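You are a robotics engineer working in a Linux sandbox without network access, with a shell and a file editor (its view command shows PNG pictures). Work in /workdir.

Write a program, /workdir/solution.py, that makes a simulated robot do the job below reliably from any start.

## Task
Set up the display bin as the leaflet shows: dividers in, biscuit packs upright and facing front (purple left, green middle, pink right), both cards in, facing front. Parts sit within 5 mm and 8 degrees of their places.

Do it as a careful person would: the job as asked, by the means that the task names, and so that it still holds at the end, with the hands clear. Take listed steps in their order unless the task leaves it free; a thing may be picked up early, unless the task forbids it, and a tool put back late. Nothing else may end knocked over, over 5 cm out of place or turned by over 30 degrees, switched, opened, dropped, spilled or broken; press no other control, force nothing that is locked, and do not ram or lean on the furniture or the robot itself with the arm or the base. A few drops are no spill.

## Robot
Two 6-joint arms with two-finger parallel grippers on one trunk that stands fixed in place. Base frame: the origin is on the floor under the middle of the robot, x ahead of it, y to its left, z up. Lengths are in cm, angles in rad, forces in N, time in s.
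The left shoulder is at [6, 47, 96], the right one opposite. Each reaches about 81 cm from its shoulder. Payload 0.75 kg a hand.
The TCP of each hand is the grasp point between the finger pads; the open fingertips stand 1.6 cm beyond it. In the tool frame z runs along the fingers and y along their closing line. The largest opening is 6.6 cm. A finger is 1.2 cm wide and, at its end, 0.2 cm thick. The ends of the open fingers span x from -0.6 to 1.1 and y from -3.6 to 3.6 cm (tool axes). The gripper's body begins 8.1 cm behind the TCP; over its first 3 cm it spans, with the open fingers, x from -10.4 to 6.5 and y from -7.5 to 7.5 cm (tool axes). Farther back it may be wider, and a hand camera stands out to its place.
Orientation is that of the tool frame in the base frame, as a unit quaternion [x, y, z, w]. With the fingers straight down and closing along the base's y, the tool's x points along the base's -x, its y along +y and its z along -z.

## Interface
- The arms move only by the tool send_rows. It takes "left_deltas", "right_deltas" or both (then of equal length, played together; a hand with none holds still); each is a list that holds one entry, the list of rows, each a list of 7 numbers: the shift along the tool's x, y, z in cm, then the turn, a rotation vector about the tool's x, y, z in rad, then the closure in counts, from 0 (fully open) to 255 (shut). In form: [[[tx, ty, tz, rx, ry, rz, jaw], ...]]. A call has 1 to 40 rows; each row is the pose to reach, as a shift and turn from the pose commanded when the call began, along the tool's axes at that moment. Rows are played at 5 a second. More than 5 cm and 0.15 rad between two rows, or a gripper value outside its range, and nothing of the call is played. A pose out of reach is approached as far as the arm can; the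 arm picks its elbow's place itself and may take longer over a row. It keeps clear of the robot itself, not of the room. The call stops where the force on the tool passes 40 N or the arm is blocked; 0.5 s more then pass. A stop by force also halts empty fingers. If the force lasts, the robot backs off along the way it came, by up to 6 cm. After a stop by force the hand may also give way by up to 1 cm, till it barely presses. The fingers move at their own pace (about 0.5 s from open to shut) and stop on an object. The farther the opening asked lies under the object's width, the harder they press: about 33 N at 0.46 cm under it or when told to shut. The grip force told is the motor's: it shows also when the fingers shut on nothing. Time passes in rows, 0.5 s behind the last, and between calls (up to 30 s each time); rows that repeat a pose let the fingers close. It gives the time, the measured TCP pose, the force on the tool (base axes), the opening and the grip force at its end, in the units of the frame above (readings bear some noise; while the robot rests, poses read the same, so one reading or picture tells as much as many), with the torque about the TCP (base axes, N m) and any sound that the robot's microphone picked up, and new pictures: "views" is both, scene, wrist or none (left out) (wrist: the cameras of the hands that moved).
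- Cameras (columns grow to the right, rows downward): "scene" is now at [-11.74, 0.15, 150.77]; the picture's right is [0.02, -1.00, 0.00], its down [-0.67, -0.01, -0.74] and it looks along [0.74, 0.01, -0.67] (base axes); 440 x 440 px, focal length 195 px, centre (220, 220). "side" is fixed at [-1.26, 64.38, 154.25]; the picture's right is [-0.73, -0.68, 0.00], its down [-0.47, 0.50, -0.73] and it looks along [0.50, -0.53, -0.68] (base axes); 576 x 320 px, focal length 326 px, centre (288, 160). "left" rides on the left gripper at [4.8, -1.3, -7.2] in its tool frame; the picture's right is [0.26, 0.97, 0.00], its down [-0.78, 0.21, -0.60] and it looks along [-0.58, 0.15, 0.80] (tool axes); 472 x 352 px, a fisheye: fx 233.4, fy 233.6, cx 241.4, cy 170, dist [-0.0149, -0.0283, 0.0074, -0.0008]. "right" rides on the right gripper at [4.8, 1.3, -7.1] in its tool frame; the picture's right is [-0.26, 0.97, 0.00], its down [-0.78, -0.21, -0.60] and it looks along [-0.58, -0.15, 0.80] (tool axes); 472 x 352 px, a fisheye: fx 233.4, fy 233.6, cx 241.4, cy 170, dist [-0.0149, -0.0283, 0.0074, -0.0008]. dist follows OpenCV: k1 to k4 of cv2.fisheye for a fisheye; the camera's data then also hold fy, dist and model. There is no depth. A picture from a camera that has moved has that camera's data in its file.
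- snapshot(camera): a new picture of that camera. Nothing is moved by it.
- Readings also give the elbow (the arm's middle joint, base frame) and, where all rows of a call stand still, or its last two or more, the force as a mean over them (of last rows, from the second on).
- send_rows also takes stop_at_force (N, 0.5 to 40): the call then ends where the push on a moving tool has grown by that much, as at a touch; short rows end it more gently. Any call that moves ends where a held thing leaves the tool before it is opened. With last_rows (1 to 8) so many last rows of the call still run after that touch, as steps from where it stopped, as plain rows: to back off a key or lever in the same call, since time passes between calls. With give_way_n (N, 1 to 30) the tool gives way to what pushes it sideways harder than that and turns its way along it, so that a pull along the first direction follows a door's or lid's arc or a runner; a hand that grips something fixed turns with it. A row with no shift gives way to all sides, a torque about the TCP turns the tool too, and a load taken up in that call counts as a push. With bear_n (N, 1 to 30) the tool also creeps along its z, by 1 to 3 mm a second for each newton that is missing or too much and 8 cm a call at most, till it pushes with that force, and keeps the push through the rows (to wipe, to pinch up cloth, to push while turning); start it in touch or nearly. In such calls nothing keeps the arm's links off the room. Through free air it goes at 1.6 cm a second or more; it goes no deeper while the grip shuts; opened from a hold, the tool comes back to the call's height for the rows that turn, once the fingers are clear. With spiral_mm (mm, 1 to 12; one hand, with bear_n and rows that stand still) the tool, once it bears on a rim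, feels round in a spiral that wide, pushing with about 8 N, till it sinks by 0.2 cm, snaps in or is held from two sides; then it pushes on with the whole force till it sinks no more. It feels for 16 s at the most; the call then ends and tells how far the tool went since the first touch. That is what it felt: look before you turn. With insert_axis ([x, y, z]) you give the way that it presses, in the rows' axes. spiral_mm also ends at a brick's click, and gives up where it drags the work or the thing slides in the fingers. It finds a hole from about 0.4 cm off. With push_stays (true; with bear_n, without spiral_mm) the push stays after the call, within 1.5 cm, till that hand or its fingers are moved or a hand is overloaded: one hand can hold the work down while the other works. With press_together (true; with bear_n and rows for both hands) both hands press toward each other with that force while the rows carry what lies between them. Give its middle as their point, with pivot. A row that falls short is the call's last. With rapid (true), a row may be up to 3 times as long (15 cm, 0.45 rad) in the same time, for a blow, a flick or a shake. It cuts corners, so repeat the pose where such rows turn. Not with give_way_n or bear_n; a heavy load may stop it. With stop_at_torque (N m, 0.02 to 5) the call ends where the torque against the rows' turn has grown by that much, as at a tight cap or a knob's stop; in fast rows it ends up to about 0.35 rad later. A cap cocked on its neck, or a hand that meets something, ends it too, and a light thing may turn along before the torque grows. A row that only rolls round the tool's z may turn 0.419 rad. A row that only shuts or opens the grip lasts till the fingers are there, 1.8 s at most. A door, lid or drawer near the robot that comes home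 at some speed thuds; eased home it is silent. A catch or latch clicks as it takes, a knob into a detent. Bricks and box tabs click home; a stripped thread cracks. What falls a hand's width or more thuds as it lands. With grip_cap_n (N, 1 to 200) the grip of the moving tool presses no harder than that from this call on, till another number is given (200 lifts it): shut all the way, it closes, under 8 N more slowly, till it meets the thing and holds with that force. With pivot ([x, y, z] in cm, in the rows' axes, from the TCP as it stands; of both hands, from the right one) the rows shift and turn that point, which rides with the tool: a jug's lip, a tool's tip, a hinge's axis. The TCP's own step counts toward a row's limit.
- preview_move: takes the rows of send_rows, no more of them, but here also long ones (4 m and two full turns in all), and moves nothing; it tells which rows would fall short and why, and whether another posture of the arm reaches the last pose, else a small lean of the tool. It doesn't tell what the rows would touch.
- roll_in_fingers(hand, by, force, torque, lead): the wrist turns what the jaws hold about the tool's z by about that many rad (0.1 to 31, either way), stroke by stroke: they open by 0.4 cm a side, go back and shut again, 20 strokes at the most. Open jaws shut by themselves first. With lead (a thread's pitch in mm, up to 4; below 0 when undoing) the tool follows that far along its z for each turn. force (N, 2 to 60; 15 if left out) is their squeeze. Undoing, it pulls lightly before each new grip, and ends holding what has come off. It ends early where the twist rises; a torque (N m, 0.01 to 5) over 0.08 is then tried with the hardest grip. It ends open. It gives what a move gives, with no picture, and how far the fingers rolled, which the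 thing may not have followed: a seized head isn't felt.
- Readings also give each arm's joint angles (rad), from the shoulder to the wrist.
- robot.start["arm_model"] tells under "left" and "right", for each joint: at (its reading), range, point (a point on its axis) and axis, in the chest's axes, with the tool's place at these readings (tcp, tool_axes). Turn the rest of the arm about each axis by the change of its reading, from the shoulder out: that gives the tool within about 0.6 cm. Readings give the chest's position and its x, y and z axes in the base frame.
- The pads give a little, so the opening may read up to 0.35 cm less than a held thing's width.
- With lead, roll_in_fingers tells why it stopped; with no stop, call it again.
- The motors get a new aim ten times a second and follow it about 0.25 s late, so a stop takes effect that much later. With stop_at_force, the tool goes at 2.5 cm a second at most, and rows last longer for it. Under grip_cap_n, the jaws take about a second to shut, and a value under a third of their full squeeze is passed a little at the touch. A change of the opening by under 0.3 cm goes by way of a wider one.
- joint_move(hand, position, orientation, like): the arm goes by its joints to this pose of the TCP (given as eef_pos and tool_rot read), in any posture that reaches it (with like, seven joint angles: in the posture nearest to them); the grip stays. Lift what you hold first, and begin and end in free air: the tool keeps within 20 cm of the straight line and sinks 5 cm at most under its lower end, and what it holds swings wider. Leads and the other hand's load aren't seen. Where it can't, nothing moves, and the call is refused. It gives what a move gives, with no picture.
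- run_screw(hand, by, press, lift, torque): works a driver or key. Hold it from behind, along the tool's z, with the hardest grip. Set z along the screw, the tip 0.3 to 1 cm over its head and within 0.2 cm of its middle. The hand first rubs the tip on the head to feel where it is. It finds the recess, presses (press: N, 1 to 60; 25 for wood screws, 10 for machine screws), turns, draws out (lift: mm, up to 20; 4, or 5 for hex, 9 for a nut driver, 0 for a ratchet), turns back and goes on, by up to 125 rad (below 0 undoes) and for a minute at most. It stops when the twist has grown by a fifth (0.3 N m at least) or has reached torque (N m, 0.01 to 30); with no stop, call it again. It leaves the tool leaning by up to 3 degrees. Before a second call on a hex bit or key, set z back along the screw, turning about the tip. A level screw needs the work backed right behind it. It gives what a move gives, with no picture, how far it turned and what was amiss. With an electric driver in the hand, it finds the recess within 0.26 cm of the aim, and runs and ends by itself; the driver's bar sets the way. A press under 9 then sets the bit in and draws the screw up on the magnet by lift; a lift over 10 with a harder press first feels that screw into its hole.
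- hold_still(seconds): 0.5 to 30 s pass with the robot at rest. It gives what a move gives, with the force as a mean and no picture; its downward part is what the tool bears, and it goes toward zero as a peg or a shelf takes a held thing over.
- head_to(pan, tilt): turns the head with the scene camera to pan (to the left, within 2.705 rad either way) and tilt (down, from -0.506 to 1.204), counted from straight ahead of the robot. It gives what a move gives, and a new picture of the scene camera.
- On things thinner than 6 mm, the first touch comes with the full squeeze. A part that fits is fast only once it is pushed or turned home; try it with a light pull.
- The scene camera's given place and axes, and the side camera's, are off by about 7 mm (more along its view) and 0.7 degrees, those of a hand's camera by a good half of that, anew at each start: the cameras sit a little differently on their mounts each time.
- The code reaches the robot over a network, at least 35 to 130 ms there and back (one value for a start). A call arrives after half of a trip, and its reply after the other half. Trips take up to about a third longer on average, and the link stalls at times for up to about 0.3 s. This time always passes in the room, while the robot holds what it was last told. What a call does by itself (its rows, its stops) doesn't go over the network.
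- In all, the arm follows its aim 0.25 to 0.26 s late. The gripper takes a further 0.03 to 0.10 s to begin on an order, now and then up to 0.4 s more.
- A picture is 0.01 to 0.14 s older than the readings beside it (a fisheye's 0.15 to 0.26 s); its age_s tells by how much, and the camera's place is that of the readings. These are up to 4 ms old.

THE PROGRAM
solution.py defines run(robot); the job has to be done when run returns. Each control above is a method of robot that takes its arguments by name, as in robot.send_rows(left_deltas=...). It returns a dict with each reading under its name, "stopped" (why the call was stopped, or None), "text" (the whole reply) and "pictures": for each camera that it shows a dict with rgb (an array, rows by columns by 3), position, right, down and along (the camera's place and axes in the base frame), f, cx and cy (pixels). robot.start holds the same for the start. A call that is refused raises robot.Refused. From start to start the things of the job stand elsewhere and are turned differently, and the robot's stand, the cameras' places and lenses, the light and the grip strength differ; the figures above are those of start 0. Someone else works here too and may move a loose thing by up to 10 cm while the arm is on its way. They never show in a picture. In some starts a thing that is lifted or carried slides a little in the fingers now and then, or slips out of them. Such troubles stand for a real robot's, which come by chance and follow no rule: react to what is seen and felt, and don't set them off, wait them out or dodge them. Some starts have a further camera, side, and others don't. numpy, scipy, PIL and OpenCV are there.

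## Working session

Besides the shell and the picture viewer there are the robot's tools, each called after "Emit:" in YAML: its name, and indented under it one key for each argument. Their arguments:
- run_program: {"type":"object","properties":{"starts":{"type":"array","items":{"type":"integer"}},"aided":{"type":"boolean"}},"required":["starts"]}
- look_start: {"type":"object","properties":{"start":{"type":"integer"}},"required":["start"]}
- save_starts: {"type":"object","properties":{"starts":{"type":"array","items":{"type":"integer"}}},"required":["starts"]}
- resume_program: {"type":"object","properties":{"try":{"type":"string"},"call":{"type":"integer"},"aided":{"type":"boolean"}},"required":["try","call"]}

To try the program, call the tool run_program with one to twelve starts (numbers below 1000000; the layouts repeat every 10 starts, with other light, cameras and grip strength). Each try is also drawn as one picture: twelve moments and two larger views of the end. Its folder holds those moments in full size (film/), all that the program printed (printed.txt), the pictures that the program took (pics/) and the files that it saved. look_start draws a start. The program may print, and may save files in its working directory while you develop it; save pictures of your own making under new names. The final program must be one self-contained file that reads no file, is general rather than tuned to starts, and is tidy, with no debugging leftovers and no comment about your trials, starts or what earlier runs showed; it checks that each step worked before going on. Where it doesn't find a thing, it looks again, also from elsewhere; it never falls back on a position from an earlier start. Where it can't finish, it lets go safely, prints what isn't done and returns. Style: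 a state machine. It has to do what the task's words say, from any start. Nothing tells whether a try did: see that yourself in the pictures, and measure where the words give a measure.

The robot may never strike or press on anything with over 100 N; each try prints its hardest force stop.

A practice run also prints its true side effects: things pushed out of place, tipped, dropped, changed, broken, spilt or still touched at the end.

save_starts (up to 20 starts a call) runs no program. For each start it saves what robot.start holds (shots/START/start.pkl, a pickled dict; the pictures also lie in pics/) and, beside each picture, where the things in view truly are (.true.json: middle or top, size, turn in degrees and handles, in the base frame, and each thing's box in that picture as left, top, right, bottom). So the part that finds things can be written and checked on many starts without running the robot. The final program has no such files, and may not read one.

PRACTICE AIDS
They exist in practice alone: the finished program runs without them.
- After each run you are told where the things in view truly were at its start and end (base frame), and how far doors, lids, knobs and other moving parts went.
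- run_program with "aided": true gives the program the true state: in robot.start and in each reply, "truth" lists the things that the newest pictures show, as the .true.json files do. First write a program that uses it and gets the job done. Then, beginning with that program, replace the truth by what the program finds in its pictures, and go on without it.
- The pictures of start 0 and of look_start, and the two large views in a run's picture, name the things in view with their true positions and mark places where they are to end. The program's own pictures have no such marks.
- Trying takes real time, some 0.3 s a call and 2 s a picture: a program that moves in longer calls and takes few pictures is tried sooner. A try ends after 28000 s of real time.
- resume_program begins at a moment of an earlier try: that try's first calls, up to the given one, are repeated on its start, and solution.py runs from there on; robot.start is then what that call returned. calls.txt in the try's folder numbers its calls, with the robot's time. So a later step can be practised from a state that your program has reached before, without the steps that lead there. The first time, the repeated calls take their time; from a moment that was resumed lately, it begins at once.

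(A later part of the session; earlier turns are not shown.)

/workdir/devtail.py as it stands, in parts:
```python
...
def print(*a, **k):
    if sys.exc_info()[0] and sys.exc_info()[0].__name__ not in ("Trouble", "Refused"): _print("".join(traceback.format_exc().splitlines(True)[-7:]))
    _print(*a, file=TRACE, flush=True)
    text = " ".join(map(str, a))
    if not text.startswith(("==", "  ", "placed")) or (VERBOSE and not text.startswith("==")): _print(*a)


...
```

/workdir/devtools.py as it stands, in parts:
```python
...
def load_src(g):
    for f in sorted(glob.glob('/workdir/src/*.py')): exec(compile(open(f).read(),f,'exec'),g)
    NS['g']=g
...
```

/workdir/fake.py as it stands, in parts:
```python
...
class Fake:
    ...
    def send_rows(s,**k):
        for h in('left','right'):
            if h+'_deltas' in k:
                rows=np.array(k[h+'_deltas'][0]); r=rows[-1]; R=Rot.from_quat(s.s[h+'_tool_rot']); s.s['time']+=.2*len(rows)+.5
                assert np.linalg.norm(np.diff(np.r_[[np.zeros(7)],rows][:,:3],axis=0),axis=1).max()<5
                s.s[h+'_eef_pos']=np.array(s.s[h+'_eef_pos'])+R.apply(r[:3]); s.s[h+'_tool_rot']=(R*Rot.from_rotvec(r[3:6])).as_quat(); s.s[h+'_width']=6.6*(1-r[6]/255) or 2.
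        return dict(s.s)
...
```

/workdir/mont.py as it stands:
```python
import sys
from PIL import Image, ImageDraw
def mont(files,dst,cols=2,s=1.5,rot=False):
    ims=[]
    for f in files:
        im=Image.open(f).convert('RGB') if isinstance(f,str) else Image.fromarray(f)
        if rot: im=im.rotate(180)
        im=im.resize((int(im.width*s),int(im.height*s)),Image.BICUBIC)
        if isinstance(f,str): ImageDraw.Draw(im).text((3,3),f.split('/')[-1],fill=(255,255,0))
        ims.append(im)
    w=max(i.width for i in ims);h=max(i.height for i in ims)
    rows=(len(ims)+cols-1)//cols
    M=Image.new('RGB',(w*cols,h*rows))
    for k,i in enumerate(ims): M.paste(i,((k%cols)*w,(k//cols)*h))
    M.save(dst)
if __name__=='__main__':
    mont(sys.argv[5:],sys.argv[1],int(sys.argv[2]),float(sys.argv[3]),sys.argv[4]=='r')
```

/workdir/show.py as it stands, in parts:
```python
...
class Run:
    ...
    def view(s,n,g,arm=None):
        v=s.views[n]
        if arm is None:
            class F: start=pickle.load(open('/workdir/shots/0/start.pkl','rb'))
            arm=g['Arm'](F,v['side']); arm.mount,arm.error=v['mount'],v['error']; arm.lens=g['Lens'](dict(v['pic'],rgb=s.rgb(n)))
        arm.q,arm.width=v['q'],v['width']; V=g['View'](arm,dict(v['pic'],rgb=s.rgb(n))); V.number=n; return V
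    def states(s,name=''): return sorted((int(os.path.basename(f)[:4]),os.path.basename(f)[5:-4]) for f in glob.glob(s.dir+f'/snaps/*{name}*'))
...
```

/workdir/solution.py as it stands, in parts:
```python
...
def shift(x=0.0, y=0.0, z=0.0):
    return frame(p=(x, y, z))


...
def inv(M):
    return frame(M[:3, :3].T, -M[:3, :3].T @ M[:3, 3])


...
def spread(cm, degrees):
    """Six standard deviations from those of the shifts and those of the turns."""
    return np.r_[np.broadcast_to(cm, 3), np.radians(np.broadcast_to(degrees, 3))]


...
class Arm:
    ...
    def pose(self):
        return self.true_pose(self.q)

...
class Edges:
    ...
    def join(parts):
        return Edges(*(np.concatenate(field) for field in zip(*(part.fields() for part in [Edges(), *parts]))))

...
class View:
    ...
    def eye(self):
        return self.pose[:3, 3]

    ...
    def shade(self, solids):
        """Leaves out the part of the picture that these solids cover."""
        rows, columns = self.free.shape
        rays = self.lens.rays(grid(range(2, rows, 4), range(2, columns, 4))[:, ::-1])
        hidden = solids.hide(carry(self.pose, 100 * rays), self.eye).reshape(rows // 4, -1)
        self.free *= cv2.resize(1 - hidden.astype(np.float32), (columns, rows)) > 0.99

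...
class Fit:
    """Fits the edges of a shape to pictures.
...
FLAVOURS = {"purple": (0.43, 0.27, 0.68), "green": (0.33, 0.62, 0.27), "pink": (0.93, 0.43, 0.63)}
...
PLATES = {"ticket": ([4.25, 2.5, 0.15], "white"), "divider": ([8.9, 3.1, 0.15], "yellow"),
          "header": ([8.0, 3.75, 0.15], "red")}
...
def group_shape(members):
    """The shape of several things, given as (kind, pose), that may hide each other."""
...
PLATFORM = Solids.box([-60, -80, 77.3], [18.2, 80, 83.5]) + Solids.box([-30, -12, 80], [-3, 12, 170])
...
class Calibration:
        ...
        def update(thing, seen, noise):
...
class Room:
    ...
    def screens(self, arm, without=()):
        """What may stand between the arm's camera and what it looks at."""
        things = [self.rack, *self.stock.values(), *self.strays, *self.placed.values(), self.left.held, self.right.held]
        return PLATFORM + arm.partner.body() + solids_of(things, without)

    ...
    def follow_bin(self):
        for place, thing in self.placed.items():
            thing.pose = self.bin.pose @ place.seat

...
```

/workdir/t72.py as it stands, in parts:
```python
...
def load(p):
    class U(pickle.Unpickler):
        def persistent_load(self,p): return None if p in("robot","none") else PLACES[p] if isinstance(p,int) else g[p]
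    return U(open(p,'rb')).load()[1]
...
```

```bash
cd /workdir && sed -n 186,227p src/g_work.py; python - <<'EOF'
import pickle,numpy as np
for run,ns in (('1105',(356,393,433,483,522,557,596,630,671,705)),('1104',(572,607,647,709)),('1103',(311,570,609))):
    L=pickle.load(open(f'runs/063_start{run}/log.pkl','rb')); C={c[0]:c for c in L['calls']}
    for n in ns:
        kw,r,p=C[n][2],C[n][3],C[n-1][3]; s='left' if 'left_deltas' in kw else 'right'
        print(run,n,s[0],'dt %.2f'%(r['time']-p['time']),'jaw %.0f<-%.0f'%(kw[s+'_deltas'][0][-1][6],C[n-1][2][s+'_deltas'][0][-1][6]),'gf',p[s+'_gripper_force'],r[s+'_gripper_force'],'move',np.round(np.subtract(r[s+'_eef_pos'],p[s+'_eef_pos']),2),'dq',np.round(np.subtract(r[s+'_joint angles'],p[s+'_joint angles'])*1000),'F',p[s+'_wrist_force'],r[s+'_wrist_force'])
print(C[609][3]['text'][:700])
EOF
```

```text
    def hold(self, arm, thing):
        thing.grasp, arm.held = inv(arm.pose) @ thing.pose, thing

    def fits(self, arm, width):
        return abs(arm.width - width) < (0.5 if width > 1 else 0.2)

    def close(self, arm, width, force):
        arm.grip(0, force)
        if not self.fits(arm, width):
            raise Trouble(f"the {arm.side} fingers shut to {arm.width:.2f} cm, not to {width:.2f}")

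    def check_hold(self, arm):
        if not self.fits(arm, arm.held.width):
            raise Trouble(f"the {arm.side} hand has lost its hold, the fingers stand at {arm.width:.2f} cm")

    def get_clear(self, arm):
        """Lets go of anything that is not meant to be held, and draws the hand back into free air."""
        room, other = self.room, arm.partner
        arm.note(room.robot.hold_still(seconds=0.5))
        if arm.held and not self.fits(arm, arm.held.width):
            room.lead, arm.held = arm.held.pose, None
        if not arm.held and arm.opening < arm.width - 0.1:
            arm.grip(min(arm.width + 0.8, WIDEST))
        if room.obstacles(arm).clearance(arm.skin(arm.q)) < 1.0:
            arm.goal = arm.q
            ways = [arm.over(arm.pose, 8), arm.pose @ shift(z=-5)]
            near_other = (other.body() + solids_of([other.held])).clearance(arm.skin(arm.q)) < 2.0
            if not arm.held and (near_other or arm.pose[2, 2] > -0.4):
                ways.reverse()
            arm.line(next((way for way in ways if arm.joints_for(way, 0.04) is not None), arm.pose), 1.0)
        if other.held:
            room.park(arm)

    def lower(self, arm, pose, step=0.8):
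        arm.line(pose, step)
        for _ in range(3):
            if arm.pose[2, 3] > pose[2, 3] + 0.3:
                arm.settle(pose, 0.3, tries=1)
        if arm.pose[2, 3] > pose[2, 3] + 0.5:
            raise Trouble(f"the {arm.side} hand met something on its way down")

1105 356 r dt 1.50 jaw 153<-255 gf 7.4 0.0 move [-0.02 -0.02  0.04] dq [ 0.  0.  0. -1. -1.  3.  2.] F [-7.4, -6.0, 2.3] [2.1, 1.7, -0.3]
1105 393 r dt 1.10 jaw 153<-255 gf 7.2 0.1 move [-0.05  0.01 -0.06] dq [ 1.  0.  0.  2.  0. -4.  0.] F [1.6, 1.4, 1.4] [2.1, 1.0, 1.2]
1105 433 r dt 1.60 jaw 153<-255 gf 6.8 0.1 move [-0.13  0.02 -0.13] dq [ 2.  2.  0.  0. -2.  2.  9.] F [-1.1, -2.2, 0.9] [-0.6, -1.0, 1.3]
1105 483 l dt 1.70 jaw 153<-255 gf 7.5 0.0 move [-0.03 -0.06 -0.12] dq [ 0.  3.  0.  0.  7. -2. -2.] F [-0.4, 0.2, 0.2] [-0.5, 0.1, 0.8]
1105 522 r dt 1.00 jaw 153<-255 gf 7.8 0.5 move [-0.14  0.15 -0.04] dq [ 2.  2.  0. -2.  0.  2.  2.] F [-0.9, -1.0, 1.5] [-2.3, -0.4, 1.2]
1105 557 r dt 1.40 jaw 153<-255 gf 7.4 0.0 move [-0.07  0.1  -0.08] dq [ 2.  4.  0.  0.  9.  0. -5.] F [-0.3, -0.3, 2.1] [-1.8, -0.3, 1.3]
1105 596 l dt 1.50 jaw 153<-255 gf 7.5 0.1 move [ 0.   -0.2   0.02] dq [  6.   0.   0.  -3. -11.  -7.   2.] F [-4.6, 4.8, 1.3] [-4.6, 5.3, 1.2]
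1105 630 l dt 1.00 jaw 153<-255 gf 7.9 0.0 move [ 0.03 -0.19  0.08] dq [  1.   0.   0.   0.   9.  -7. -11.] F [-3.9, 3.5, 0.8] [0.1, 0.1, 0.8]
1105 671 r dt 1.30 jaw 153<-255 gf 6.9 0.1 move [-0.09  0.01 -0.15] dq [ 2.  1.  0.  6.  0. -5.  2.] F [0.9, -0.3, 1.8] [1.3, 1.3, 0.5]
1105 705 r dt 1.10 jaw 152<-255 gf 7.2 0.0 move [ 0.   -0.11 -0.1 ] dq [-1.  1.  0.  2.  1.  1. -5.] F [0.4, 0.9, 2.7] [-2.4, -0.4, 1.7]
1104 572 r dt 0.90 jaw 153<-255 gf 7.3 0.1 move [-0.03  0.06 -0.07] dq [ 2.  2.  0. -2.  0. -2.  0.] F [-5.8, -4.1, 1.7] [-5.7, -3.8, 0.9]
1104 607 l dt 1.00 jaw 153<-255 gf 8.4 0.1 move [ 0.01 -0.01 -0.13] dq [ 0.  2.  0.  0.  0. -2. -5.] F [-2.4, 3.1, 1.4] [-0.9, -0.1, 1.0]
1104 647 l dt 1.00 jaw 153<-255 gf 8.0 0.1 move [ 0.02 -0.05 -0.01] dq [ 2.  0.  0.  0.  2. -3.  3.] F [-2.2, 2.7, 2.0] [-1.1, 1.1, 1.1]
1104 709 r dt 1.00 jaw 153<-255 gf 8.7 0.1 move [ 0.04  0.05 -0.09] dq [  2.   0.   0.   6.  14. -11. -16.] F [0.2, -1.2, 0.9] [1.7, 1.6, 1.0]
1103 311 l dt 1.00 jaw 153<-255 gf 7.0 0.0 move [-0.04  0.03 -0.15] dq [ 0.  3.  0.  0.  0.  0. -2.] F [-0.3, -0.1, 1.2] [-0.8, 0.5, 1.0]
1103 570 l dt 0.90 jaw 153<-255 gf 7.3 0.1 move [ 0.06 -0.08  0.02] dq [ 0.  0.  0.  0.  4. -5. -5.] F [-4.4, 4.8, 1.0] [-2.7, 2.9, 1.2]
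1103 609 l dt 0.90 jaw 153<-255 gf 6.5 0.1 move [ 0.07 -0.12  0.05] dq [ 0.  0.  0.  0.  3. -7. -3.] F [-4.2, 4.3, 1.4] [0.5, 1.0, 1.4]
time: 1099.2
left_eef_pos: [47.72, -1.19, 79.31]
left_tool_rot: [0.68, 0.684, -0.181, 0.193]
left_wrist_force: [0.5, 1.0, 1.4]
left_mean force: [-1.96, 1.93, 1.43]
left_ft_torque: [0.12, 0.06, -0.04]
left_width: 2.64
left_gripper_force: 0.1
left_joint angles: [0.744, 0.986, 0.0, 0.962, 0.497, 0.864, -1.087]
left_elbow: [26.81, 27.81, 107.61]
right_eef_pos: [34.45, -5.98, 86.17]
right_tool_rot: [0.653, 0.543, 0.518, 0.103]
right_wrist_force: [-0.1, -1.2, 1.0]
right_mean force: [0.04, -0.03, 1.06]
right_ft_torque: [0.02, 0.03, 0.0]
right_width: 6.56
right_gripper_force: 0.1
right_joint angles: [1.197, 0.459, 0.0, 2.11, -2.101, 0.733, -1.438]
right_elbow: [12.79, -29.59, 120.29]
left joints all
```

```bash
cd /workdir && python - <<'EOF'
import pickle
L=pickle.load(open('runs/063_start1105/log.pkl','rb'))
print([(v['n'],v['side'][0]) for v in L['views'] if 550<v['n']<640])
EOF
python show.py 063_start1105 a 2 1.6 594 598 628 632 raw 2>&1 | tail -2
```

```text
[(552, 'l'), (555, 'l'), (560, 'l'), (565, 'r'), (576, 'r'), (583, 'r'), (591, 'r'), (594, 'r'), (599, 'r'), (603, 'r'), (610, 'r'), (617, 'r'), (625, 'r'), (628, 'r'), (633, 'r'), (637, 'l')]
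[594, 628]
```

```bash
cd /workdir && python show.py 063_start1105 a 2 1.6 594 599 628 633 raw 2>&1 | tail -2
```

```text
[594, 599, 628, 633]
```

View /workdir/v/a.png

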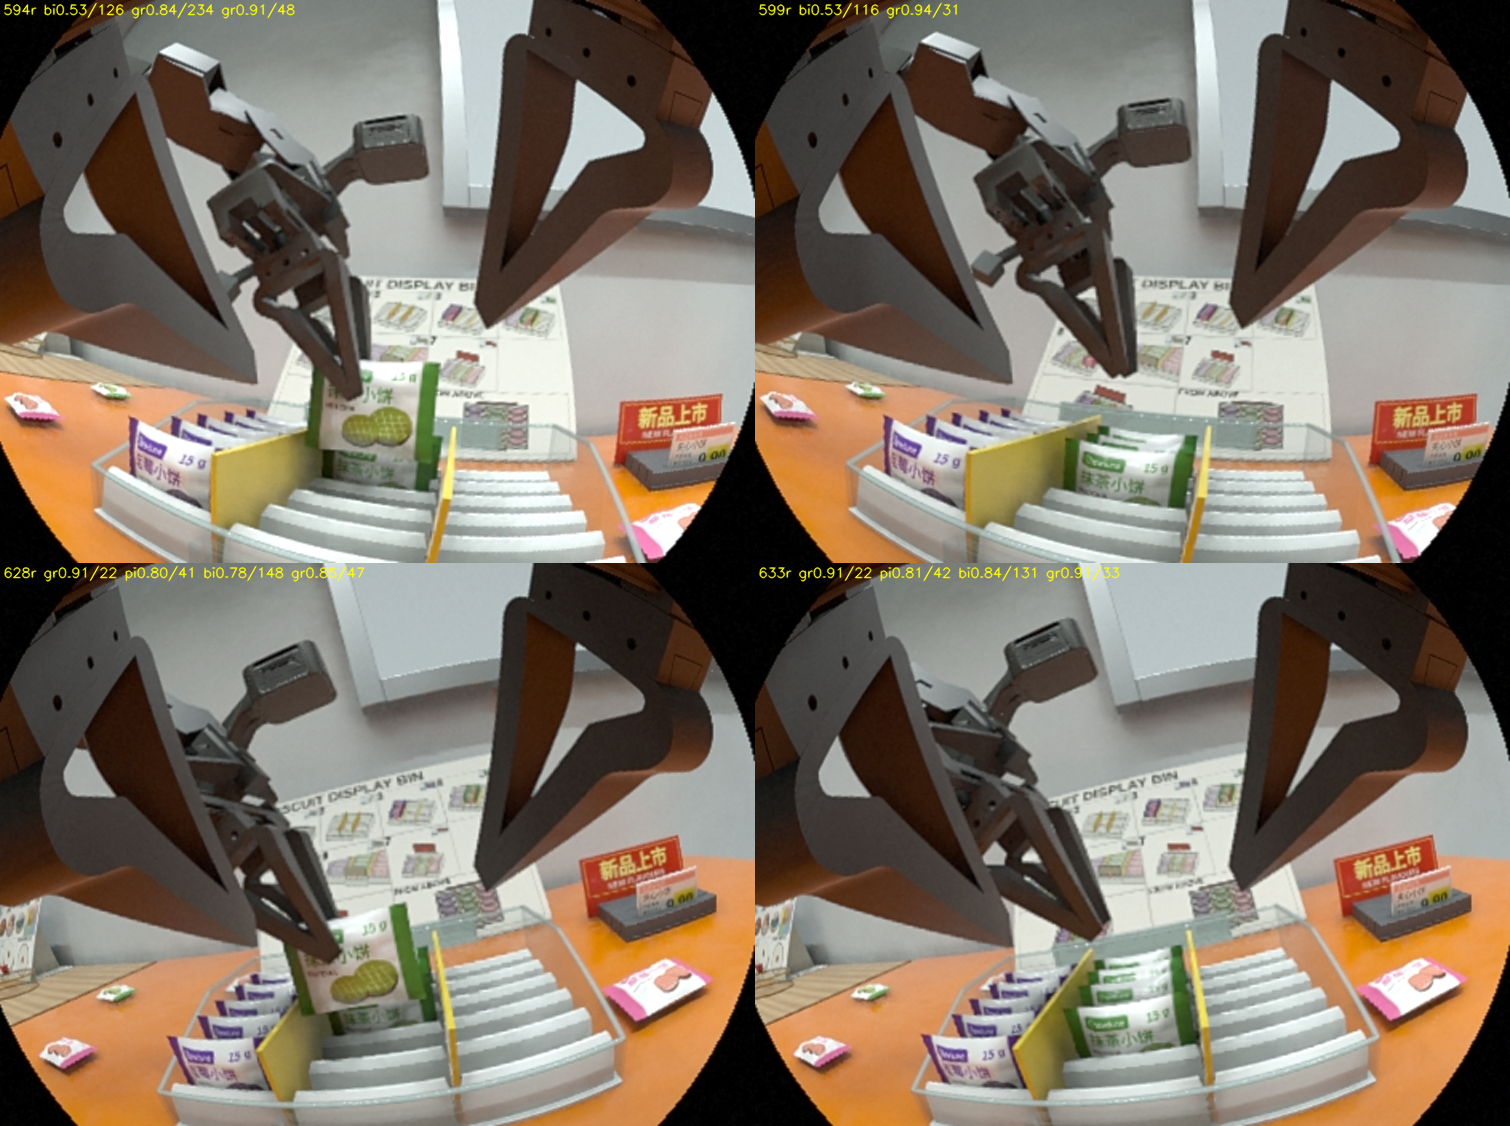

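```bash
cd /workdir && python - <<'EOF'
import pickle,numpy as np
L=pickle.load(open('runs/063_start1101/log.pkl','rb'))
print([(v['n'],v['side'][0]) for v in L['views'] if 925<v['n']])
for f in L['fits']:
    if f['n']>925 and f['kind'] in('bin','group') and f['pose'][0,3]<55: print(f['n'],f['kind'],'%.2f/%d'%(f['score'],f['count']),f['guess'][:2,3].round(2),f['pose'][:3,3].round(2))
EOF
grep -n "def observe" -A62 src/f_room.py; grep -n "def screens" -A12 src/f_room.py; grep -n "def group_shape" -A14 src/d_shapes.py; grep -n "def bin_shape" -A42 src/d_shapes.py
```

```text
[(927, 'l'), (929, 'r'), (934, 'l'), (938, 'r'), (951, 'l'), (962, 'l'), (964, 'r'), (971, 'l'), (975, 'l'), (986, 'l'), (988, 'r'), (992, 'l'), (994, 'r'), (1000, 'l'), (1004, 'l')]
927 bin 0.67/58 [49.07 -2.66] [48.95 -2.67 74.16]
929 group 0.24/35 [38.33 -5.  ] [38.33 -4.92 75.11]
929 group 0.24/40 [38.33 -5.  ] [38.54 -4.79 75.1 ]
929 group 0.19/40 [38.33 -5.  ] [38.29 -4.97 75.1 ]
929 group 0.22/33 [38.33 -5.  ] [38.17 -4.93 75.09]
929 bin 0.50/6 [49.07 -2.66] [49.09 -2.62 74.07]
927 group 0.67/116 [49.07 -2.66] [49.05 -2.2  74.08]
934 bin 0.55/62 [49.07 -2.66] [49.07 -2.57 74.06]
938 bin 0.00/0 [49.07 -2.66] [49.07 -2.66 74.07]
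962 bin 0.69/40 [49.07 -2.66] [48.98 -2.64 74.06]
964 bin 0.83/10 [49.07 -2.66] [49.06 -2.66 74.08]
962 group 0.40/115 [49.07 -2.66] [48.97 -2.66 74.11]
971 group 0.68/127 [49.07 -2.66] [49.1  -2.47 74.13]
971 group 0.68/127 [49.07 -2.66] [49.1  -2.47 74.13]
971 group 0.67/129 [49.87 -2.65] [50.24 -2.59 74.12]
971 group 0.50/122 [48.27 -2.67] [48.29 -2.46 74.11]
971 group 0.16/38 [34.67  6.33] [34.74  6.39 75.1 ]
971 group 0.14/39 [34.67  6.33] [34.72  6.37 74.79]
971 group 0.14/38 [34.67  6.33] [34.73  6.39 75.1 ]
971 group 0.12/38 [34.67  6.33] [34.66  6.42 75.09]
971 group 0.13/39 [34.67  6.33] [34.79  6.5  75.1 ]
971 group 0.22/40 [35.33 15.  ] [35.29 15.03 75.1 ]
971 group 0.23/40 [35.33 15.  ] [35.27 15.03 75.25]
971 group 0.20/38 [35.33 15.  ] [35.51 14.95 75.09]
971 group 0.11/40 [35.33 15.  ] [35.39 14.86 75.1 ]
971 group 0.14/40 [35.33 15.  ] [35.25 14.89 75.1 ]
971 bin 0.40/25 [50.24 -2.59] [50.28 -2.75 74.07]
986 bin 0.41/30 [50.24 -2.59] [50.13 -2.62 74.09]
988 bin 0.25/10 [50.24 -2.59] [50.36 -2.61 74.07]
986 group 0.46/95 [50.24 -2.59] [50.13 -2.32 74.12]
992 bin 0.44/30 [50.24 -2.59] [50.11 -2.81 74.06]
994 bin 0.20/10 [50.24 -2.59] [50.33 -2.68 74.05]
992 group 0.45/95 [50.24 -2.59] [50.11 -2.34 74.11]
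1000 bin 0.40/30 [50.24 -2.59] [50.12 -2.79 74.06]
1004 group 0.44/165 [50.24 -2.59] [50.35 -2.56 74.12]
1004 group 0.44/165 [50.24 -2.59] [50.35 -2.56 74.12]
1004 group 0.62/153 [49.44 -2.62] [49.07 -2.42 74.14]
1004 group 0.41/173 [51.04 -2.57] [51.04 -2.54 74.12]
1004 group 0.23/40 [35.33  7.  ] [35.41  7.17 75.1 ]
1004 group 0.20/40 [35.33  7.  ] [35.43  7.16 75.24]
1004 group 0.15/40 [35.33  7.  ] [35.43  7.11 75.1 ]
1004 group 0.27/39 [35.33  7.  ] [35.35  6.97 75.83]
1004 group 0.15/40 [35.33  7.  ] [35.26  7.25 75.1 ]
1004 group 0.12/40 [35.33  7.  ] [35.36  6.92 75.1 ]
1004 group 0.20/40 [36.33 15.  ] [36.31 14.97 75.1 ]
1004 group 0.20/40 [36.33 15.  ] [36.35 14.96 75.05]
1004 group 0.20/40 [36.33 15.  ] [36.47 14.9  75.1 ]
1004 group 0.12/37 [36.33 15.  ] [36.3  14.91 75.1 ]
1004 group 0.18/40 [36.33 15.  ] [36.45 14.94 75.1 ]
1004 bin 0.88/16 [49.07 -2.42] [49.06 -2.53 74.04]
219:    def observe(self, view):
220-        """Updates what lies on the table, and the calibration, from one picture. Returns what was seen."""
221-        view.refresh()
222-        view.shade(PLATFORM)
223-        sightings = self.sight_packs(view)
224-        seen = self.calibration.fuse(view, sightings) if sightings else []
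225-        for pack, fit in sightings:
226-            if pack not in seen and np.linalg.norm(view.eye - fit.pose[:3, 3]) < 36:
227-                pack.pose = Fit(pack.shape, [view], fit.pose, ASKEW, (4, 3, 2.5)).pose
228-                seen.append(pack)
229-        for pack in list(self.packs):
230-            if pack in seen:
231-                pack.credit = min(pack.credit + 1, 2)
232-            elif self.should_show(view, pack) or pack.credit == 0:
233-                pack.credit -= 1
234-                if pack.credit <= 0:
235-                    self.forget(pack)
236-        fit = self.sight_bin(view)
237-        if fit:
238-            self.bin = self.bin or Thing("bin", fit.pose)
239-            seen += self.calibration.fuse(view, [(self.bin, fit)])
240-        self.follow_bin()
241-        return seen
242-
243-    def forget(self, pack):
244-        self.calibration.release(pack)
245-        if pack in self.packs:
246-            self.packs.remove(pack)
247-            self.lead = pack.pose if pack.credit >= 0 else self.lead
248-
249-    def should_show(self, view, pack):
250-        corners = carry(pack.lying, grid([-4.5, 0, 4.5], [-3.5, 0, 3.5], [0.5]))
251-        line = view.eye - pack.pose[:3, 3]
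252-        screens = self.screens(view.arm) + solids_of([self.bin, self.cover(pack)])
253-        return (np.linalg.norm(line) < 36 and unit(line)[2] > 0.6
254-                and sample(view.free, view.pixels(corners)).min() > 0.99 and not screens.hide(corners, view.eye).any())
255-
256-    def cover(self, pack):
257-        """Another pack that lies on this one, or None."""
258-        return next((other for other in self.packs
259-                     if other.pose[2, 3] > pack.pose[2, 3] + 0.3 and apart(other.pose, pack.pose)[0] < 6.5), None)
260-
261-    def fit_pack(self, view, guess):
262-        """The flavour and the fit of the pack that lies about where it is guessed, level or askew."""
263-        distance, (cm, degrees) = np.linalg.norm(view.eye - guess[:3, 3]), self.calibration.doubt(view)
264-        off = cm + distance * np.radians(degrees) * 0.7
265-        for sigma in [spread([1 + off, 1 + off, off], [degrees + 1, degrees + 1, 8])] + [ASKEW] * (int(distance) < 36):
266-            fit = Fit(print_shape, [view], guess, sigma, (np.clip(150 / distance, 4, 9), 4, 3))
267-            alike = likeness(view, "pink", fit.pose)
268-            if alike < 0.2:
269-                break
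270-            flavour = fit.score > 0.6 and fit.count > 15 and alike > 0.4 and flavour_at(view, fit.pose)
271-            if flavour:
272-                fit = Fit(SHAPES[flavour], [view], fit.pose, sigma, (3, 2.5))
273-                expected = any(pack.kind == flavour and apart(pack.pose, fit.pose)[0] < 1.5 for pack in self.packs)
274-                enough = (27 if expected else 35) * (1 - covered(view, fit.pose))
275-                if fit.score > (0.65 if alike > 0.65 else 0.72) and fit.count >= enough:
276-                    return flavour, fit
277-        return None, None
278-
279-    def guess_packs(self, view, sightings):
280-        """Poses, away from the sightings so far, at which packs may lie.
281-
87:    def screens(self, arm, without=()):
88-        """What may stand between the arm's camera and what it looks at."""
89-        things = [self.rack, *self.stock.values(), *self.strays, *self.placed.values(), self.left.held, self.right.held]
90-        return PLATFORM + arm.partner.body() + solids_of(things, without)
91-
92-    # ------------------------------------------------------------ getting about
93-
94-    def route(self, arm, q):
95-        """A list of joint angles that leads to q well clear of everything, or None."""
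96-        obstacles, home = self.obstacles(arm), posture(arm, HOME)
97-        ends = [(arm.skin(end), obstacles.clearance(arm.skin(end))) for end in (arm.goal, q)]
98-
99-        def clear(point, margin):
131:def group_shape(members):
132-    """The shape of several things, given as (kind, pose), that may hide each other."""
133-    solids = [(RIBS if kind == "bin" else SOLIDS[kind]).at(pose) for kind, pose in members]
134-    others = [sum(solids[:i] + solids[i + 1:], Solids()) for i in range(len(members))]
135-
136-    def shape(eye, view=None):
137-        parts = [SHAPES[kind](carry(inv(pose), eye)).at(pose) for kind, pose in members]
138-        return Edges.join([edges[~screens.hide(edges.points, eye)] for edges, screens in zip(parts, others)])
139-    return shape
140-
141-
142-def bin_model():
143-    """All edges of the bin's ribs and floor, the side of its rib that each is on, and its role."""
144-    parts, sides, roles = [], [], []
145-
176:def bin_shape(eye, view=None):
177-    points = BIN_EDGES.points
178-    sight = unit(eye - points)
179-    roof, far_roof = ((sight[:, 0] * side * (RIDGE - EAVE) + sight[:, 2] * RIB) / np.hypot(RIDGE - EAVE, RIB)
180-                      for side in (BIN_SIDES, -BIN_SIDES))
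181-    shows = np.select([BIN_ROLES == "ridge", BIN_ROLES == "roof", BIN_ROLES == "face"],
182-                      [(roof > 0.25) & (far_roof < 0), roof > 0.25, sight[:, 0] * BIN_SIDES > 0.2], True)
183-    behind = points - sight * ((points[:, 2] - FLOOR[2]) / sight[:, 2])[:, None]
184-    against_table = (np.abs(behind[:, 1]) > FLOOR[1] + 0.15) & (sight[:, 1] * points[:, 1] < 0)
185-    shows &= (BIN_EDGES.kinds != "grey") | (BIN_ROLES == "floor") | against_table
186-    edges = BIN_EDGES[shows]
187-    return edges[~RIBS.hide(edges.points, eye)]
188-
189-
190-# The robot's own platform, which overhangs the table, and its mast.
191-PLATFORM = Solids.box([-60, -80, 77.3], [18.2, 80, 83.5]) + Solids.box([-30, -12, 80], [-3, 12, 170])
192-
193-# The leaflet's frame lies at the middle of its foot; it leans back.
194-LEAFLET, LEAFLET_UP = 21.0, np.array([0.5, 0, 0.866])
195-LEAFLET_EDGES = Edges.join([Edges.line([0, -LEAFLET, 0], [0, LEAFLET, 0], 40, LEAFLET_UP, "white"),
196-                            *(Edges.line([0, y, 0], [0, y, 0] + 14 * LEAFLET_UP, 14, [0, -y, 0], "white")
197-                              for y in (LEAFLET, -LEAFLET))])
198-
199-# The brink, a side edge of the table, has x along it and y inward.
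200-BRINK_EDGES = Edges.line([-20, 0, 0], [20, 0, 0], 50, [0, 1, 0], "orange")
201-
202-SHAPES = {"leaflet": lambda eye, view=None: LEAFLET_EDGES, "brink": lambda eye, view=None: BRINK_EDGES,
203-          "bin": bin_shape, "rack": rack_shape, **{kind: pack_shape(kind) for kind in FLAVOURS},
204-          "ticket": ticket_shape, "divider": plate_shape("divider"), "header": plate_shape("header")}
205-BOXES = {"bin": ([-10.6, -13.3, 0], [10.8, 13.3, 7.5]), "rack": (-RACK * [1, 1, 0], RACK),
206-         **{kind: (-PACK, PACK) for kind in FLAVOURS},
207-         **{kind: (np.negative(half), half) for kind, (half, _) in PLATES.items()}}
208-SOLIDS = {**{kind: Solids.box(*box) for kind, box in BOXES.items()},
209-          "bin": Solids.box(*BOXES["bin"], [([-0.33, 0, 1], [0, 0, 7.0])]),
210-          "leaflet": Solids.box([-0.7, -LEAFLET - 1, 0], [25, LEAFLET + 1, 32],
211-                                [(np.cross(LEAFLET_UP, [0, 1, 0]), [-0.7, 0, 0])])}
212-
213-
214-class Place:
215-    """A place in the bin: what goes there, its pose in the bin's frame, and the gates on the way down.
216-
217-    A gate is a height over the seat at which the part is lined up before it enters something narrow.
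218-    """
```

```bash
cd /workdir && sed -n 2966,3001p solution.py | cut -c1-200; cat build.py | head -50; grep -n "def best_fit" -A6 src/*.py; grep -n "def sight_bin" -A16 src/f_room.py; grep -n "^class Fit" -A75 src/c_vision.py; python show.py 063_start1101 a 2 1.5 962 971 986 1000 >/dev/null
```

```text
def report(job):
    room = job.room
    print("  table %.2f" % room.table, "offsets", [np.degrees(a.error[:6] * ERROR_SIZES[:6]).round(1) for a in room.arms])
    for t in (room.bin, room.rack):
        if t: print("  ", t.kind, t.pose[:2, 3], "%.1f" % heading(t.pose))
    print("  ", len(room.packs), "packs:", "; ".join("%s %.1f %.1f %.0f c%d" % (p.kind[:2], *p.pose[:2, 3], heading(p.pose), p.credit) for p in room.packs))


def run(robot):
    View.__init__, Fit.__init__, Arm.send = _view, _fit, _logged
    R = Recorder(robot)
    t0 = time.time()
    job = None
    try:
        if RESUME:
            R.count, job = _load(RESUME, R)
            LOG["base"], LOG["parent"] = R.count, RESUME
        else:
            LOG["start"] = {k: v for k, v in robot.start.items() if k != "pictures"}
            job = Job(R)
        if "experiment" in globals():
            experiment(job)
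        else:
            while job.state and not (STOP and eval(STOP)) and R.count - LOG["base"] < LIMIT:
                snap(job)
                print("==", R.count, job.state, "t=%.0f" % R.time)
                job.step()
    except Exception:
        print("".join(traceback.format_exc().splitlines(True)[-7:]))
    if job:
        snap(job)
        report(job)
    print("calls", R.count, "pictures", len(LOG["views"]), "robot time", R.time, "real %.0f" % (time.time() - t0), "cpu %.0f" % time.process_time())
    pickle.dump(LOG, open("log.pkl", "wb"))
"""build.py [final] [resume=RUN:CALL] [exp=FILE] [stop=EXPR] [quiet]"""
import sys, glob
from devtools import source
opt=dict((a.split('=',1)+[1])[:2] for a in sys.argv[1:]); s=source()
import re
if 'final' in opt:
    s=re.sub(r'(?m)^ +(if fit: )?print\("(  |placed|push from).*\n','',s)
else:
    res=None
    if 'resume' in opt:
        r,c=opt['resume'].split(':'); res=sorted(glob.glob(f'/workdir/runs/{r}*/snaps/{int(c):04d}_*.pkl'))[-1]; print(res)
    s+=f'\nRESUME={res!r}\nSTOP={opt.get("stop")!r}\nVERBOSE={"quiet" not in opt}\nLIMIT={opt.get("limit",400)}\n'+open('/workdir/devtail.py').read()
    if 'exp' in opt: s+='\n'+open(opt['exp']).read()
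compile(s,'solution.py','exec'); open('/workdir/solution.py','w').write(s); print(len(s.split('\n')),'lines')
src/c_vision.py:213:def best_fit(fits):
src/c_vision.py-214-    return max(fits, key=lambda fit: fit.hits, default=None)
src/c_vision.py-215-
src/c_vision.py-216-
src/c_vision.py-217-def sharpness(edges, eye, sigma):
src/c_vision.py-218-    """How well these edges, seen from the eye (both in the thing's frame), pin down a pose that is known to sigma."""
src/c_vision.py-219-    lines = edges.points - eye
316:    def sight_bin(self, view):
317-        """Fits the bin's own edges. Only an empty bin is sought away from where it is thought to be."""
318-        known = self.placed or self.bin in self.calibration.marks
319-        guesses = [self.bin.pose] if known or (self.bin and not self.bin_in_doubt) else spot_bin(view, self.table)[:1]
320-        if not guesses or np.linalg.norm(guesses[0][:3, 3] - view.eye) > 40:
321-            return None
322-        cm, degrees = self.calibration.doubt(view)
323-        sigma = spread([1.0, 1.0, cm + 0.2], [degrees + 0.2, degrees + 0.2, 4])
324-        screens, reaches = [self.screens(view.arm)], (6, 4, 3, 2.5) if self.placed else (10, 7, 5, 3, 2.5)
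325-        fit = Fit(bin_shape, [view], guesses[0], sigma, reaches, screens)
326-        if not self.placed and (not known or fit.count > 90):
327-            # The ribs look alike, so a fit may be off by one of them.
328-            fits = [Fit(bin_shape, [view], guesses[0] @ flat(x * PITCH, y, 0, angle), sigma, reaches, screens)
329-                    for x, y, angle in grid([-1, -0.5, 0, 0.5, 1], [-1.2, 0, 1.2], [-3, 3])]
330-            fit = max([fit, *fits], key=lambda each: 2 * each.hits - each.count + (25 if known and each is fit else 0))
331-        if known and fit.count > 90 and fit.score < 0.3:
332-            self.bin_in_doubt = True
169:class Fit:
170-    """Fits the edges of a shape to pictures.
171-
172-    shape(eye, view) gives the edges that show from the eye, in the thing's frame. The pose
173-    starts from, and is held by the deviations sigma (along the thing's own axes) near, the guess.
174-    screens holds, for each view, the solids that may hide edges. With own, the shape belongs to
175-    the camera's own hand, and the pose is in the tool frame.
176-    """
177-
178-    def __init__(self, shape, views, guess, sigma, reaches=(8, 5, 3, 2.5), screens=(), own=False):
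179-        self.pose = guess
180-        prior = np.diag(1 / np.asarray(sigma) ** 2)
181-        for reach in reaches:
182-            sights = [self.sight(shape, view, reach, solids, own)
183-                      for view, solids in itertools.zip_longest(views, screens)]
184-            points, eyes, planes, weights = (np.concatenate(field) for field in zip(*sights))
185-            scale = max(0.5, reach / 3.5)
186-            for _ in range(3):
187-                R, lines = self.pose[:3, :3], carry(self.pose, points) - eyes
188-                ranges = np.linalg.norm(lines, axis=1).clip(0 if own else NEAREST)
189-                normals = planes * (views[0].lens.focal[0] / ranges)[:, None]
190-                misses = (lines * normals).sum(1)
191-                J = np.c_[normals @ R, np.cross(points, normals @ R)]
192-                W = weights / (1 + (misses / scale) ** 2) ** 2 / (2 * scale) ** 2
193-                self.information, self.slope = J.T @ (J * W[:, None]), J.T @ (W * misses)
194-                pull = prior @ to_six(inv(guess) @ self.pose)
195-                step = -np.linalg.solve(self.information + prior, self.slope + pull)
196-                self.slope = self.slope + self.information @ step
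197-                self.pose = self.pose @ from_six(step)
198-        self.count = len(points)
199-        self.hits = float((np.minimum(2 * weights, 1) * (np.abs(misses) < max(1.2, 0.4 * reaches[-1]))).sum())
200-        self.score = self.hits / max(self.count, 1)
201-
202-    def sight(self, shape, view, reach, screens, own):
203-        camera = view.arm.mount if own else view.pose
204-        edges = shape(carry(inv(self.pose), camera[:3, 3]), view)
205-        if screens is not None:
206-            edges = edges[~screens.hide(carry(self.pose, edges.points), camera[:3, 3])]
207-        free = view.lens.frame.astype(np.float32) if own else view.free
208-        planes, weights, seen = view.match(edges.at(inv(camera) @ self.pose), reach, free)
209-        eyes = np.tile(camera[:3, 3], (seen.sum(), 1))
210-        return edges.points[seen], eyes, planes[seen] @ camera[:3, :3].T, weights[seen]
211-
212-
213-def best_fit(fits):
214-    return max(fits, key=lambda fit: fit.hits, default=None)
215-
216-
217-def sharpness(edges, eye, sigma):
218-    """How well these edges, seen from the eye (both in the thing's frame), pin down a pose that is known to sigma."""
219-    lines = edges.points - eye
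220-    normals = unit(np.cross(lines, edges.along)) * (100 / np.linalg.norm(lines, axis=1))[:, None]
221-    J = np.c_[normals, np.cross(edges.points, normals)] * sigma
222-    return np.linalg.slogdet(np.eye(6) + J.T @ J)[1] / 2
223-
224-
225-def seek(shape, views, guess, moves, width, screens=None):
226-    """The three best of many moves of a guess, judged by the contrast this far to both sides of the shape's edges."""
227-    scores = np.zeros(len(moves))
228-    for view in views:
229-        edges = shape(carry(inv(guess), view.eye), view)
230-        if screens is not None:
231-            edges = edges[~screens.hide(carry(guess, edges.points), view.eye)]
232-        to_camera = (inv(view.pose) @ guess @ moves).astype(np.float32)
233-        for kind in set(edges.kinds):
234-            some = edges[edges.kinds == kind]
235-            sides = np.array([some.points + width * some.inward, some.points - width * some.inward], np.float32)
236-            uv = view.lens.project(sides[:, None] @ to_camera[:, :3, :3].transpose(0, 2, 1) + to_camera[:, None, :3, 3])
237-            inside, outside = sample(view.map(kind), uv)
238-            scores += (np.clip(inside - outside, -0.1, 0.4) * sample(view.free, uv).min(0)).sum(1)
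239-    return guess @ moves[np.argsort(-scores)[:3]]
240-
241-
242-def slides(cm, step, degrees):
243-    """Shifts along x and y, and turns about z, that cover a range."""
244-    count, turns = round(cm / step), round(degrees / (6 * step))
```

View /workdir/v/a.png

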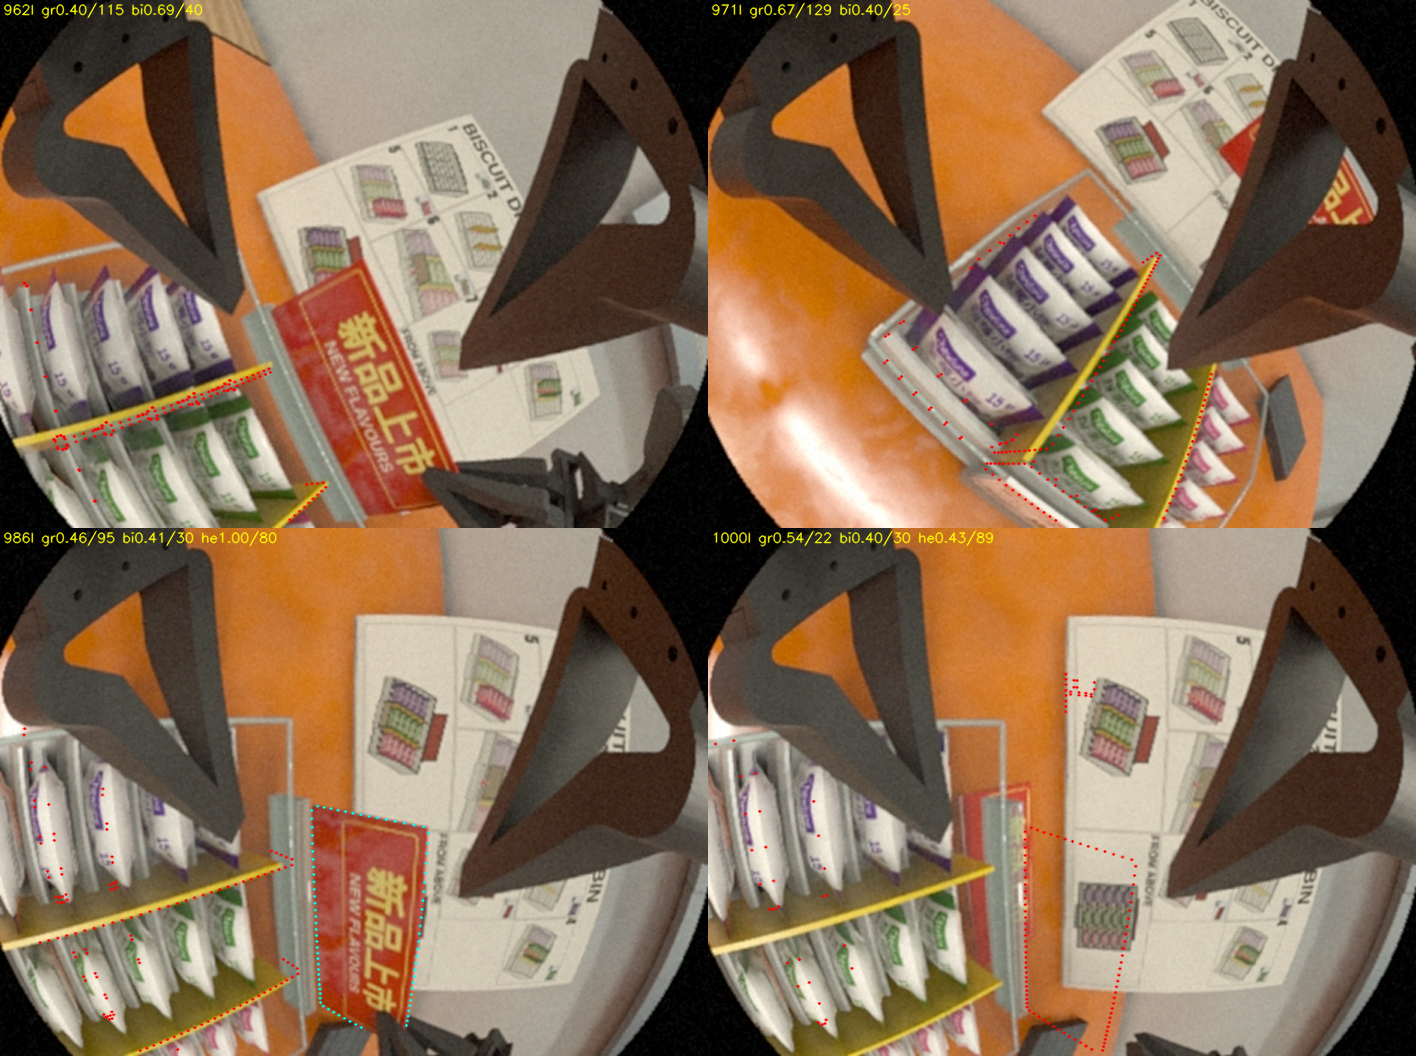

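```bash
cd /workdir && cat > rel.py <<'EOF'
import pickle, numpy as np
L=pickle.load(open('/workdir/runs/063_start1105/log.pkl','rb')); C={c[0]:c for c in L['calls']}
def show(tag,r):
    t=r['truth']; th=t['things'] if isinstance(t,dict) else t
    print(tag,[(x['centre'],x['tilt']) for x in th if ('matcha' in x['name'] and abs(x['centre'][1]+5)<3) or 'divider' in x['name']], r['left_width'], r['left_eef_pos'], r['left_wrist_force'])
def run(robot):
    exec(open('/workdir/rel_exp.py').read(), dict(globals(),robot=robot))
EOF
cat > rel_exp.py <<'EOF'
for n in (595,596,597):
    show(n,robot.send_rows(**C[n][2]))
EOF
cp solution.py /tmp/dev_063.py; cp rel.py solution.py
cat > t81.py <<'EOF'
"""display fit with and without packs"""
from show import *
g={}; load_src(g); globals().update({k:v for k,v in g.items() if k[0]!='_'})
out=[]
for run in sys.argv[1:]:
    r=Run(run); st=r.states(); ins=[c for c,s in st if s in('insert','find_bin','return_bin')]
    for c in ins:
        job=r.job(c,g,state=[s for cc,s in st if cc==c and s in('insert','find_bin','return_bin')][0]); room=job.room
        if len(room.placed)<16: continue
        end=min(cc for cc,s in st if cc>c) if any(cc>c for cc,s in st) else 9999
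        vs=[v for v in r.log['views'] if c<v['n']<=end]
        for v in vs:
            arm=getattr(room,v['side'])
            if arm.held: continue
            f=[f for f in r.log['fits'] if f['n']==v['n'] and f['kind']=='bin']
            if not f or f[0]['count']<15: continue
            oq=[x for x in r.log['notes'] if x[0]<v['n'] and x[1]==arm.partner.side][-1]; arm.partner.q=oq[6]
            if arm.partner.held: arm.partner.held.pose=arm.partner.pose@arm.partner.held.grasp
            arm.error=v['error']; V=r.view(v['n'],g,arm); V.shade(PLATFORM); P=f[0]['guess']; room.bin.pose=P; room.follow_bin()
            line='%s %d n%d bin %.2f/%d'%(run[-4:],v['n'],len(room.placed),f[0]['score'],f[0]['count'])
            for kinds in (PLATES,{**PLATES,**FLAVOURS}):
                pl={p:t for p,t in room.placed.items() if p.kind in kinds}
                shape=group_shape([('bin',np.eye(4))]+[(p.kind,p.seat) for p in pl]); sc=room.screens(arm,pl.values()); sig=spread([1.5,1.5,.15],[.4,.4,6])
                F=[Fit(shape,[V],P@shift(d),sig,(9,6,5,5),[sc]) for d in (0,-1.2,1.2,3.2)]
                line+=' | '+' '.join('%d/%d@%+.1f'%(x.hits,x.count,(inv(P)@x.pose)[0,3]) for x in F)
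            print(line,flush=True)
EOF
(timeout 560 python t81.py 063_start110{1,0,2,3,4,5,6,7,8,9} > t81.out 2>&1 &)
```

```text
(no output)
```

Emit:
resume_program:
  try: "063_start1105"
  call: 594
  aided: true

```text
start 1105: the program ran to its end; ended at 1122 s after 3 calls; force stops 0; side effects: none; picture: runs/064_start1105/film.png
truly, at the start (base frame, cm): bin divider middle [65.7, -36.3, 77.6], turned -98.0 degrees; bin divider middle [68.7, -36.7, 77.6], turned -98.0 degrees; price ticket middle [62.6, -35.9, 77.0], turned -98.0 degrees; header card middle [71.7, -37.1, 78.2], turned -98.0 degrees; blueberry biscuit pack middle [66.0, -53.1, 75.0], turned 118.0 degrees; blueberry biscuit pack middle [35.5, 9.8, 75.0], turned -62.0 degrees; blueberry biscuit pack middle [63.5, 28.0, 75.0], turned -92.0 degrees; blueberry biscuit pack middle [32.7, -31.2, 75.0], turned -129.0 degrees; blueberry biscuit pack middle [45.7, 15.6, 75.0], turned -75.0 degrees; matcha biscuit pack middle [51.7, -36.8, 75.0], turned -76.0 degrees; matcha biscuit pack middle [55.5, 21.0, 75.0], turned -94.0 degrees; matcha biscuit pack middle [53.3, -53.9, 75.0], turned -56.0 degrees; matcha biscuit pack middle [52.4, 34.7, 75.0], turned -81.0 degrees; matcha biscuit pack middle [64.6, 41.6, 75.0], turned -96.0 degrees; strawberry biscuit pack middle [43.3, 28.7, 75.0], turned -92.0 degrees; strawberry biscuit pack middle [45.6, -25.3, 75.0], turned -90.0 degrees
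truly, at the end (base frame, cm): bin divider middle [47.6, -0.9, 77.5], turned -179.0 degrees; bin divider middle [47.8, -9.7, 77.5], turned -179.0 degrees; price ticket middle [57.9, -35.7, 77.0], turned -100.0 degrees; header card middle [67.3, -37.3, 78.2], turned -100.0 degrees; blueberry biscuit pack middle [41.0, 3.4, 77.3], turned -89.0 degrees; blueberry biscuit pack middle [44.3, 3.1, 77.3], turned -89.0 degrees; blueberry biscuit pack middle [50.7, 3.4, 77.3], turned -89.0 degrees; blueberry biscuit pack middle [53.8, 3.4, 77.3], turned -89.0 degrees; blueberry biscuit pack middle [47.4, 3.4, 77.3], turned -89.0 degrees; matcha biscuit pack middle [41.1, -38.7, 75.0], turned -91.0 degrees; matcha biscuit pack middle [54.0, -5.2, 77.3], turned -89.0 degrees; matcha biscuit pack middle [47.6, -5.6, 77.3], turned -89.0 degrees; matcha biscuit pack middle [51.1, -4.9, 77.2], turned -89.0 degrees; matcha biscuit pack middle [64.6, 41.6, 75.0], turned -96.0 degrees; strawberry biscuit pack middle [43.3, 28.7, 75.0], turned -92.0 degrees; strawberry biscuit pack middle [45.6, -25.3, 75.0], turned -90.0 degrees
595 [([47.6, -0.9, 77.5], 0), ([47.8, -9.7, 77.5], 3), ([54.0, -5.2, 77.3], 88), ([47.6, -5.3, 77.7], 89), ([50.8, -4.9, 77.3], 91)] 2.04 [48.06, -4.2, 80.89] [-4.6, 4.9, 1.2]
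596 [([47.6, -0.9, 77.5], 0), ([47.8, -9.7, 77.5], 3), ([54.0, -5.2, 77.3], 88), ([47.6, -5.6, 77.3], 88), ([51.1, -4.9, 77.2], 73)] 2.63 [48.17, -4.37, 81.01] [-2.4, 2.1, 2.1]
597 [([47.6, -0.9, 77.5], 0), ([47.8, -9.7, 77.5], 3), ([54.0, -5.2, 77.3], 88), ([47.6, -5.6, 77.3], 88), ([51.1, -4.9, 77.2], 73)] 2.63 [47.95, -4.36, 86.93] [1.6, -1.1, -2.6]
```

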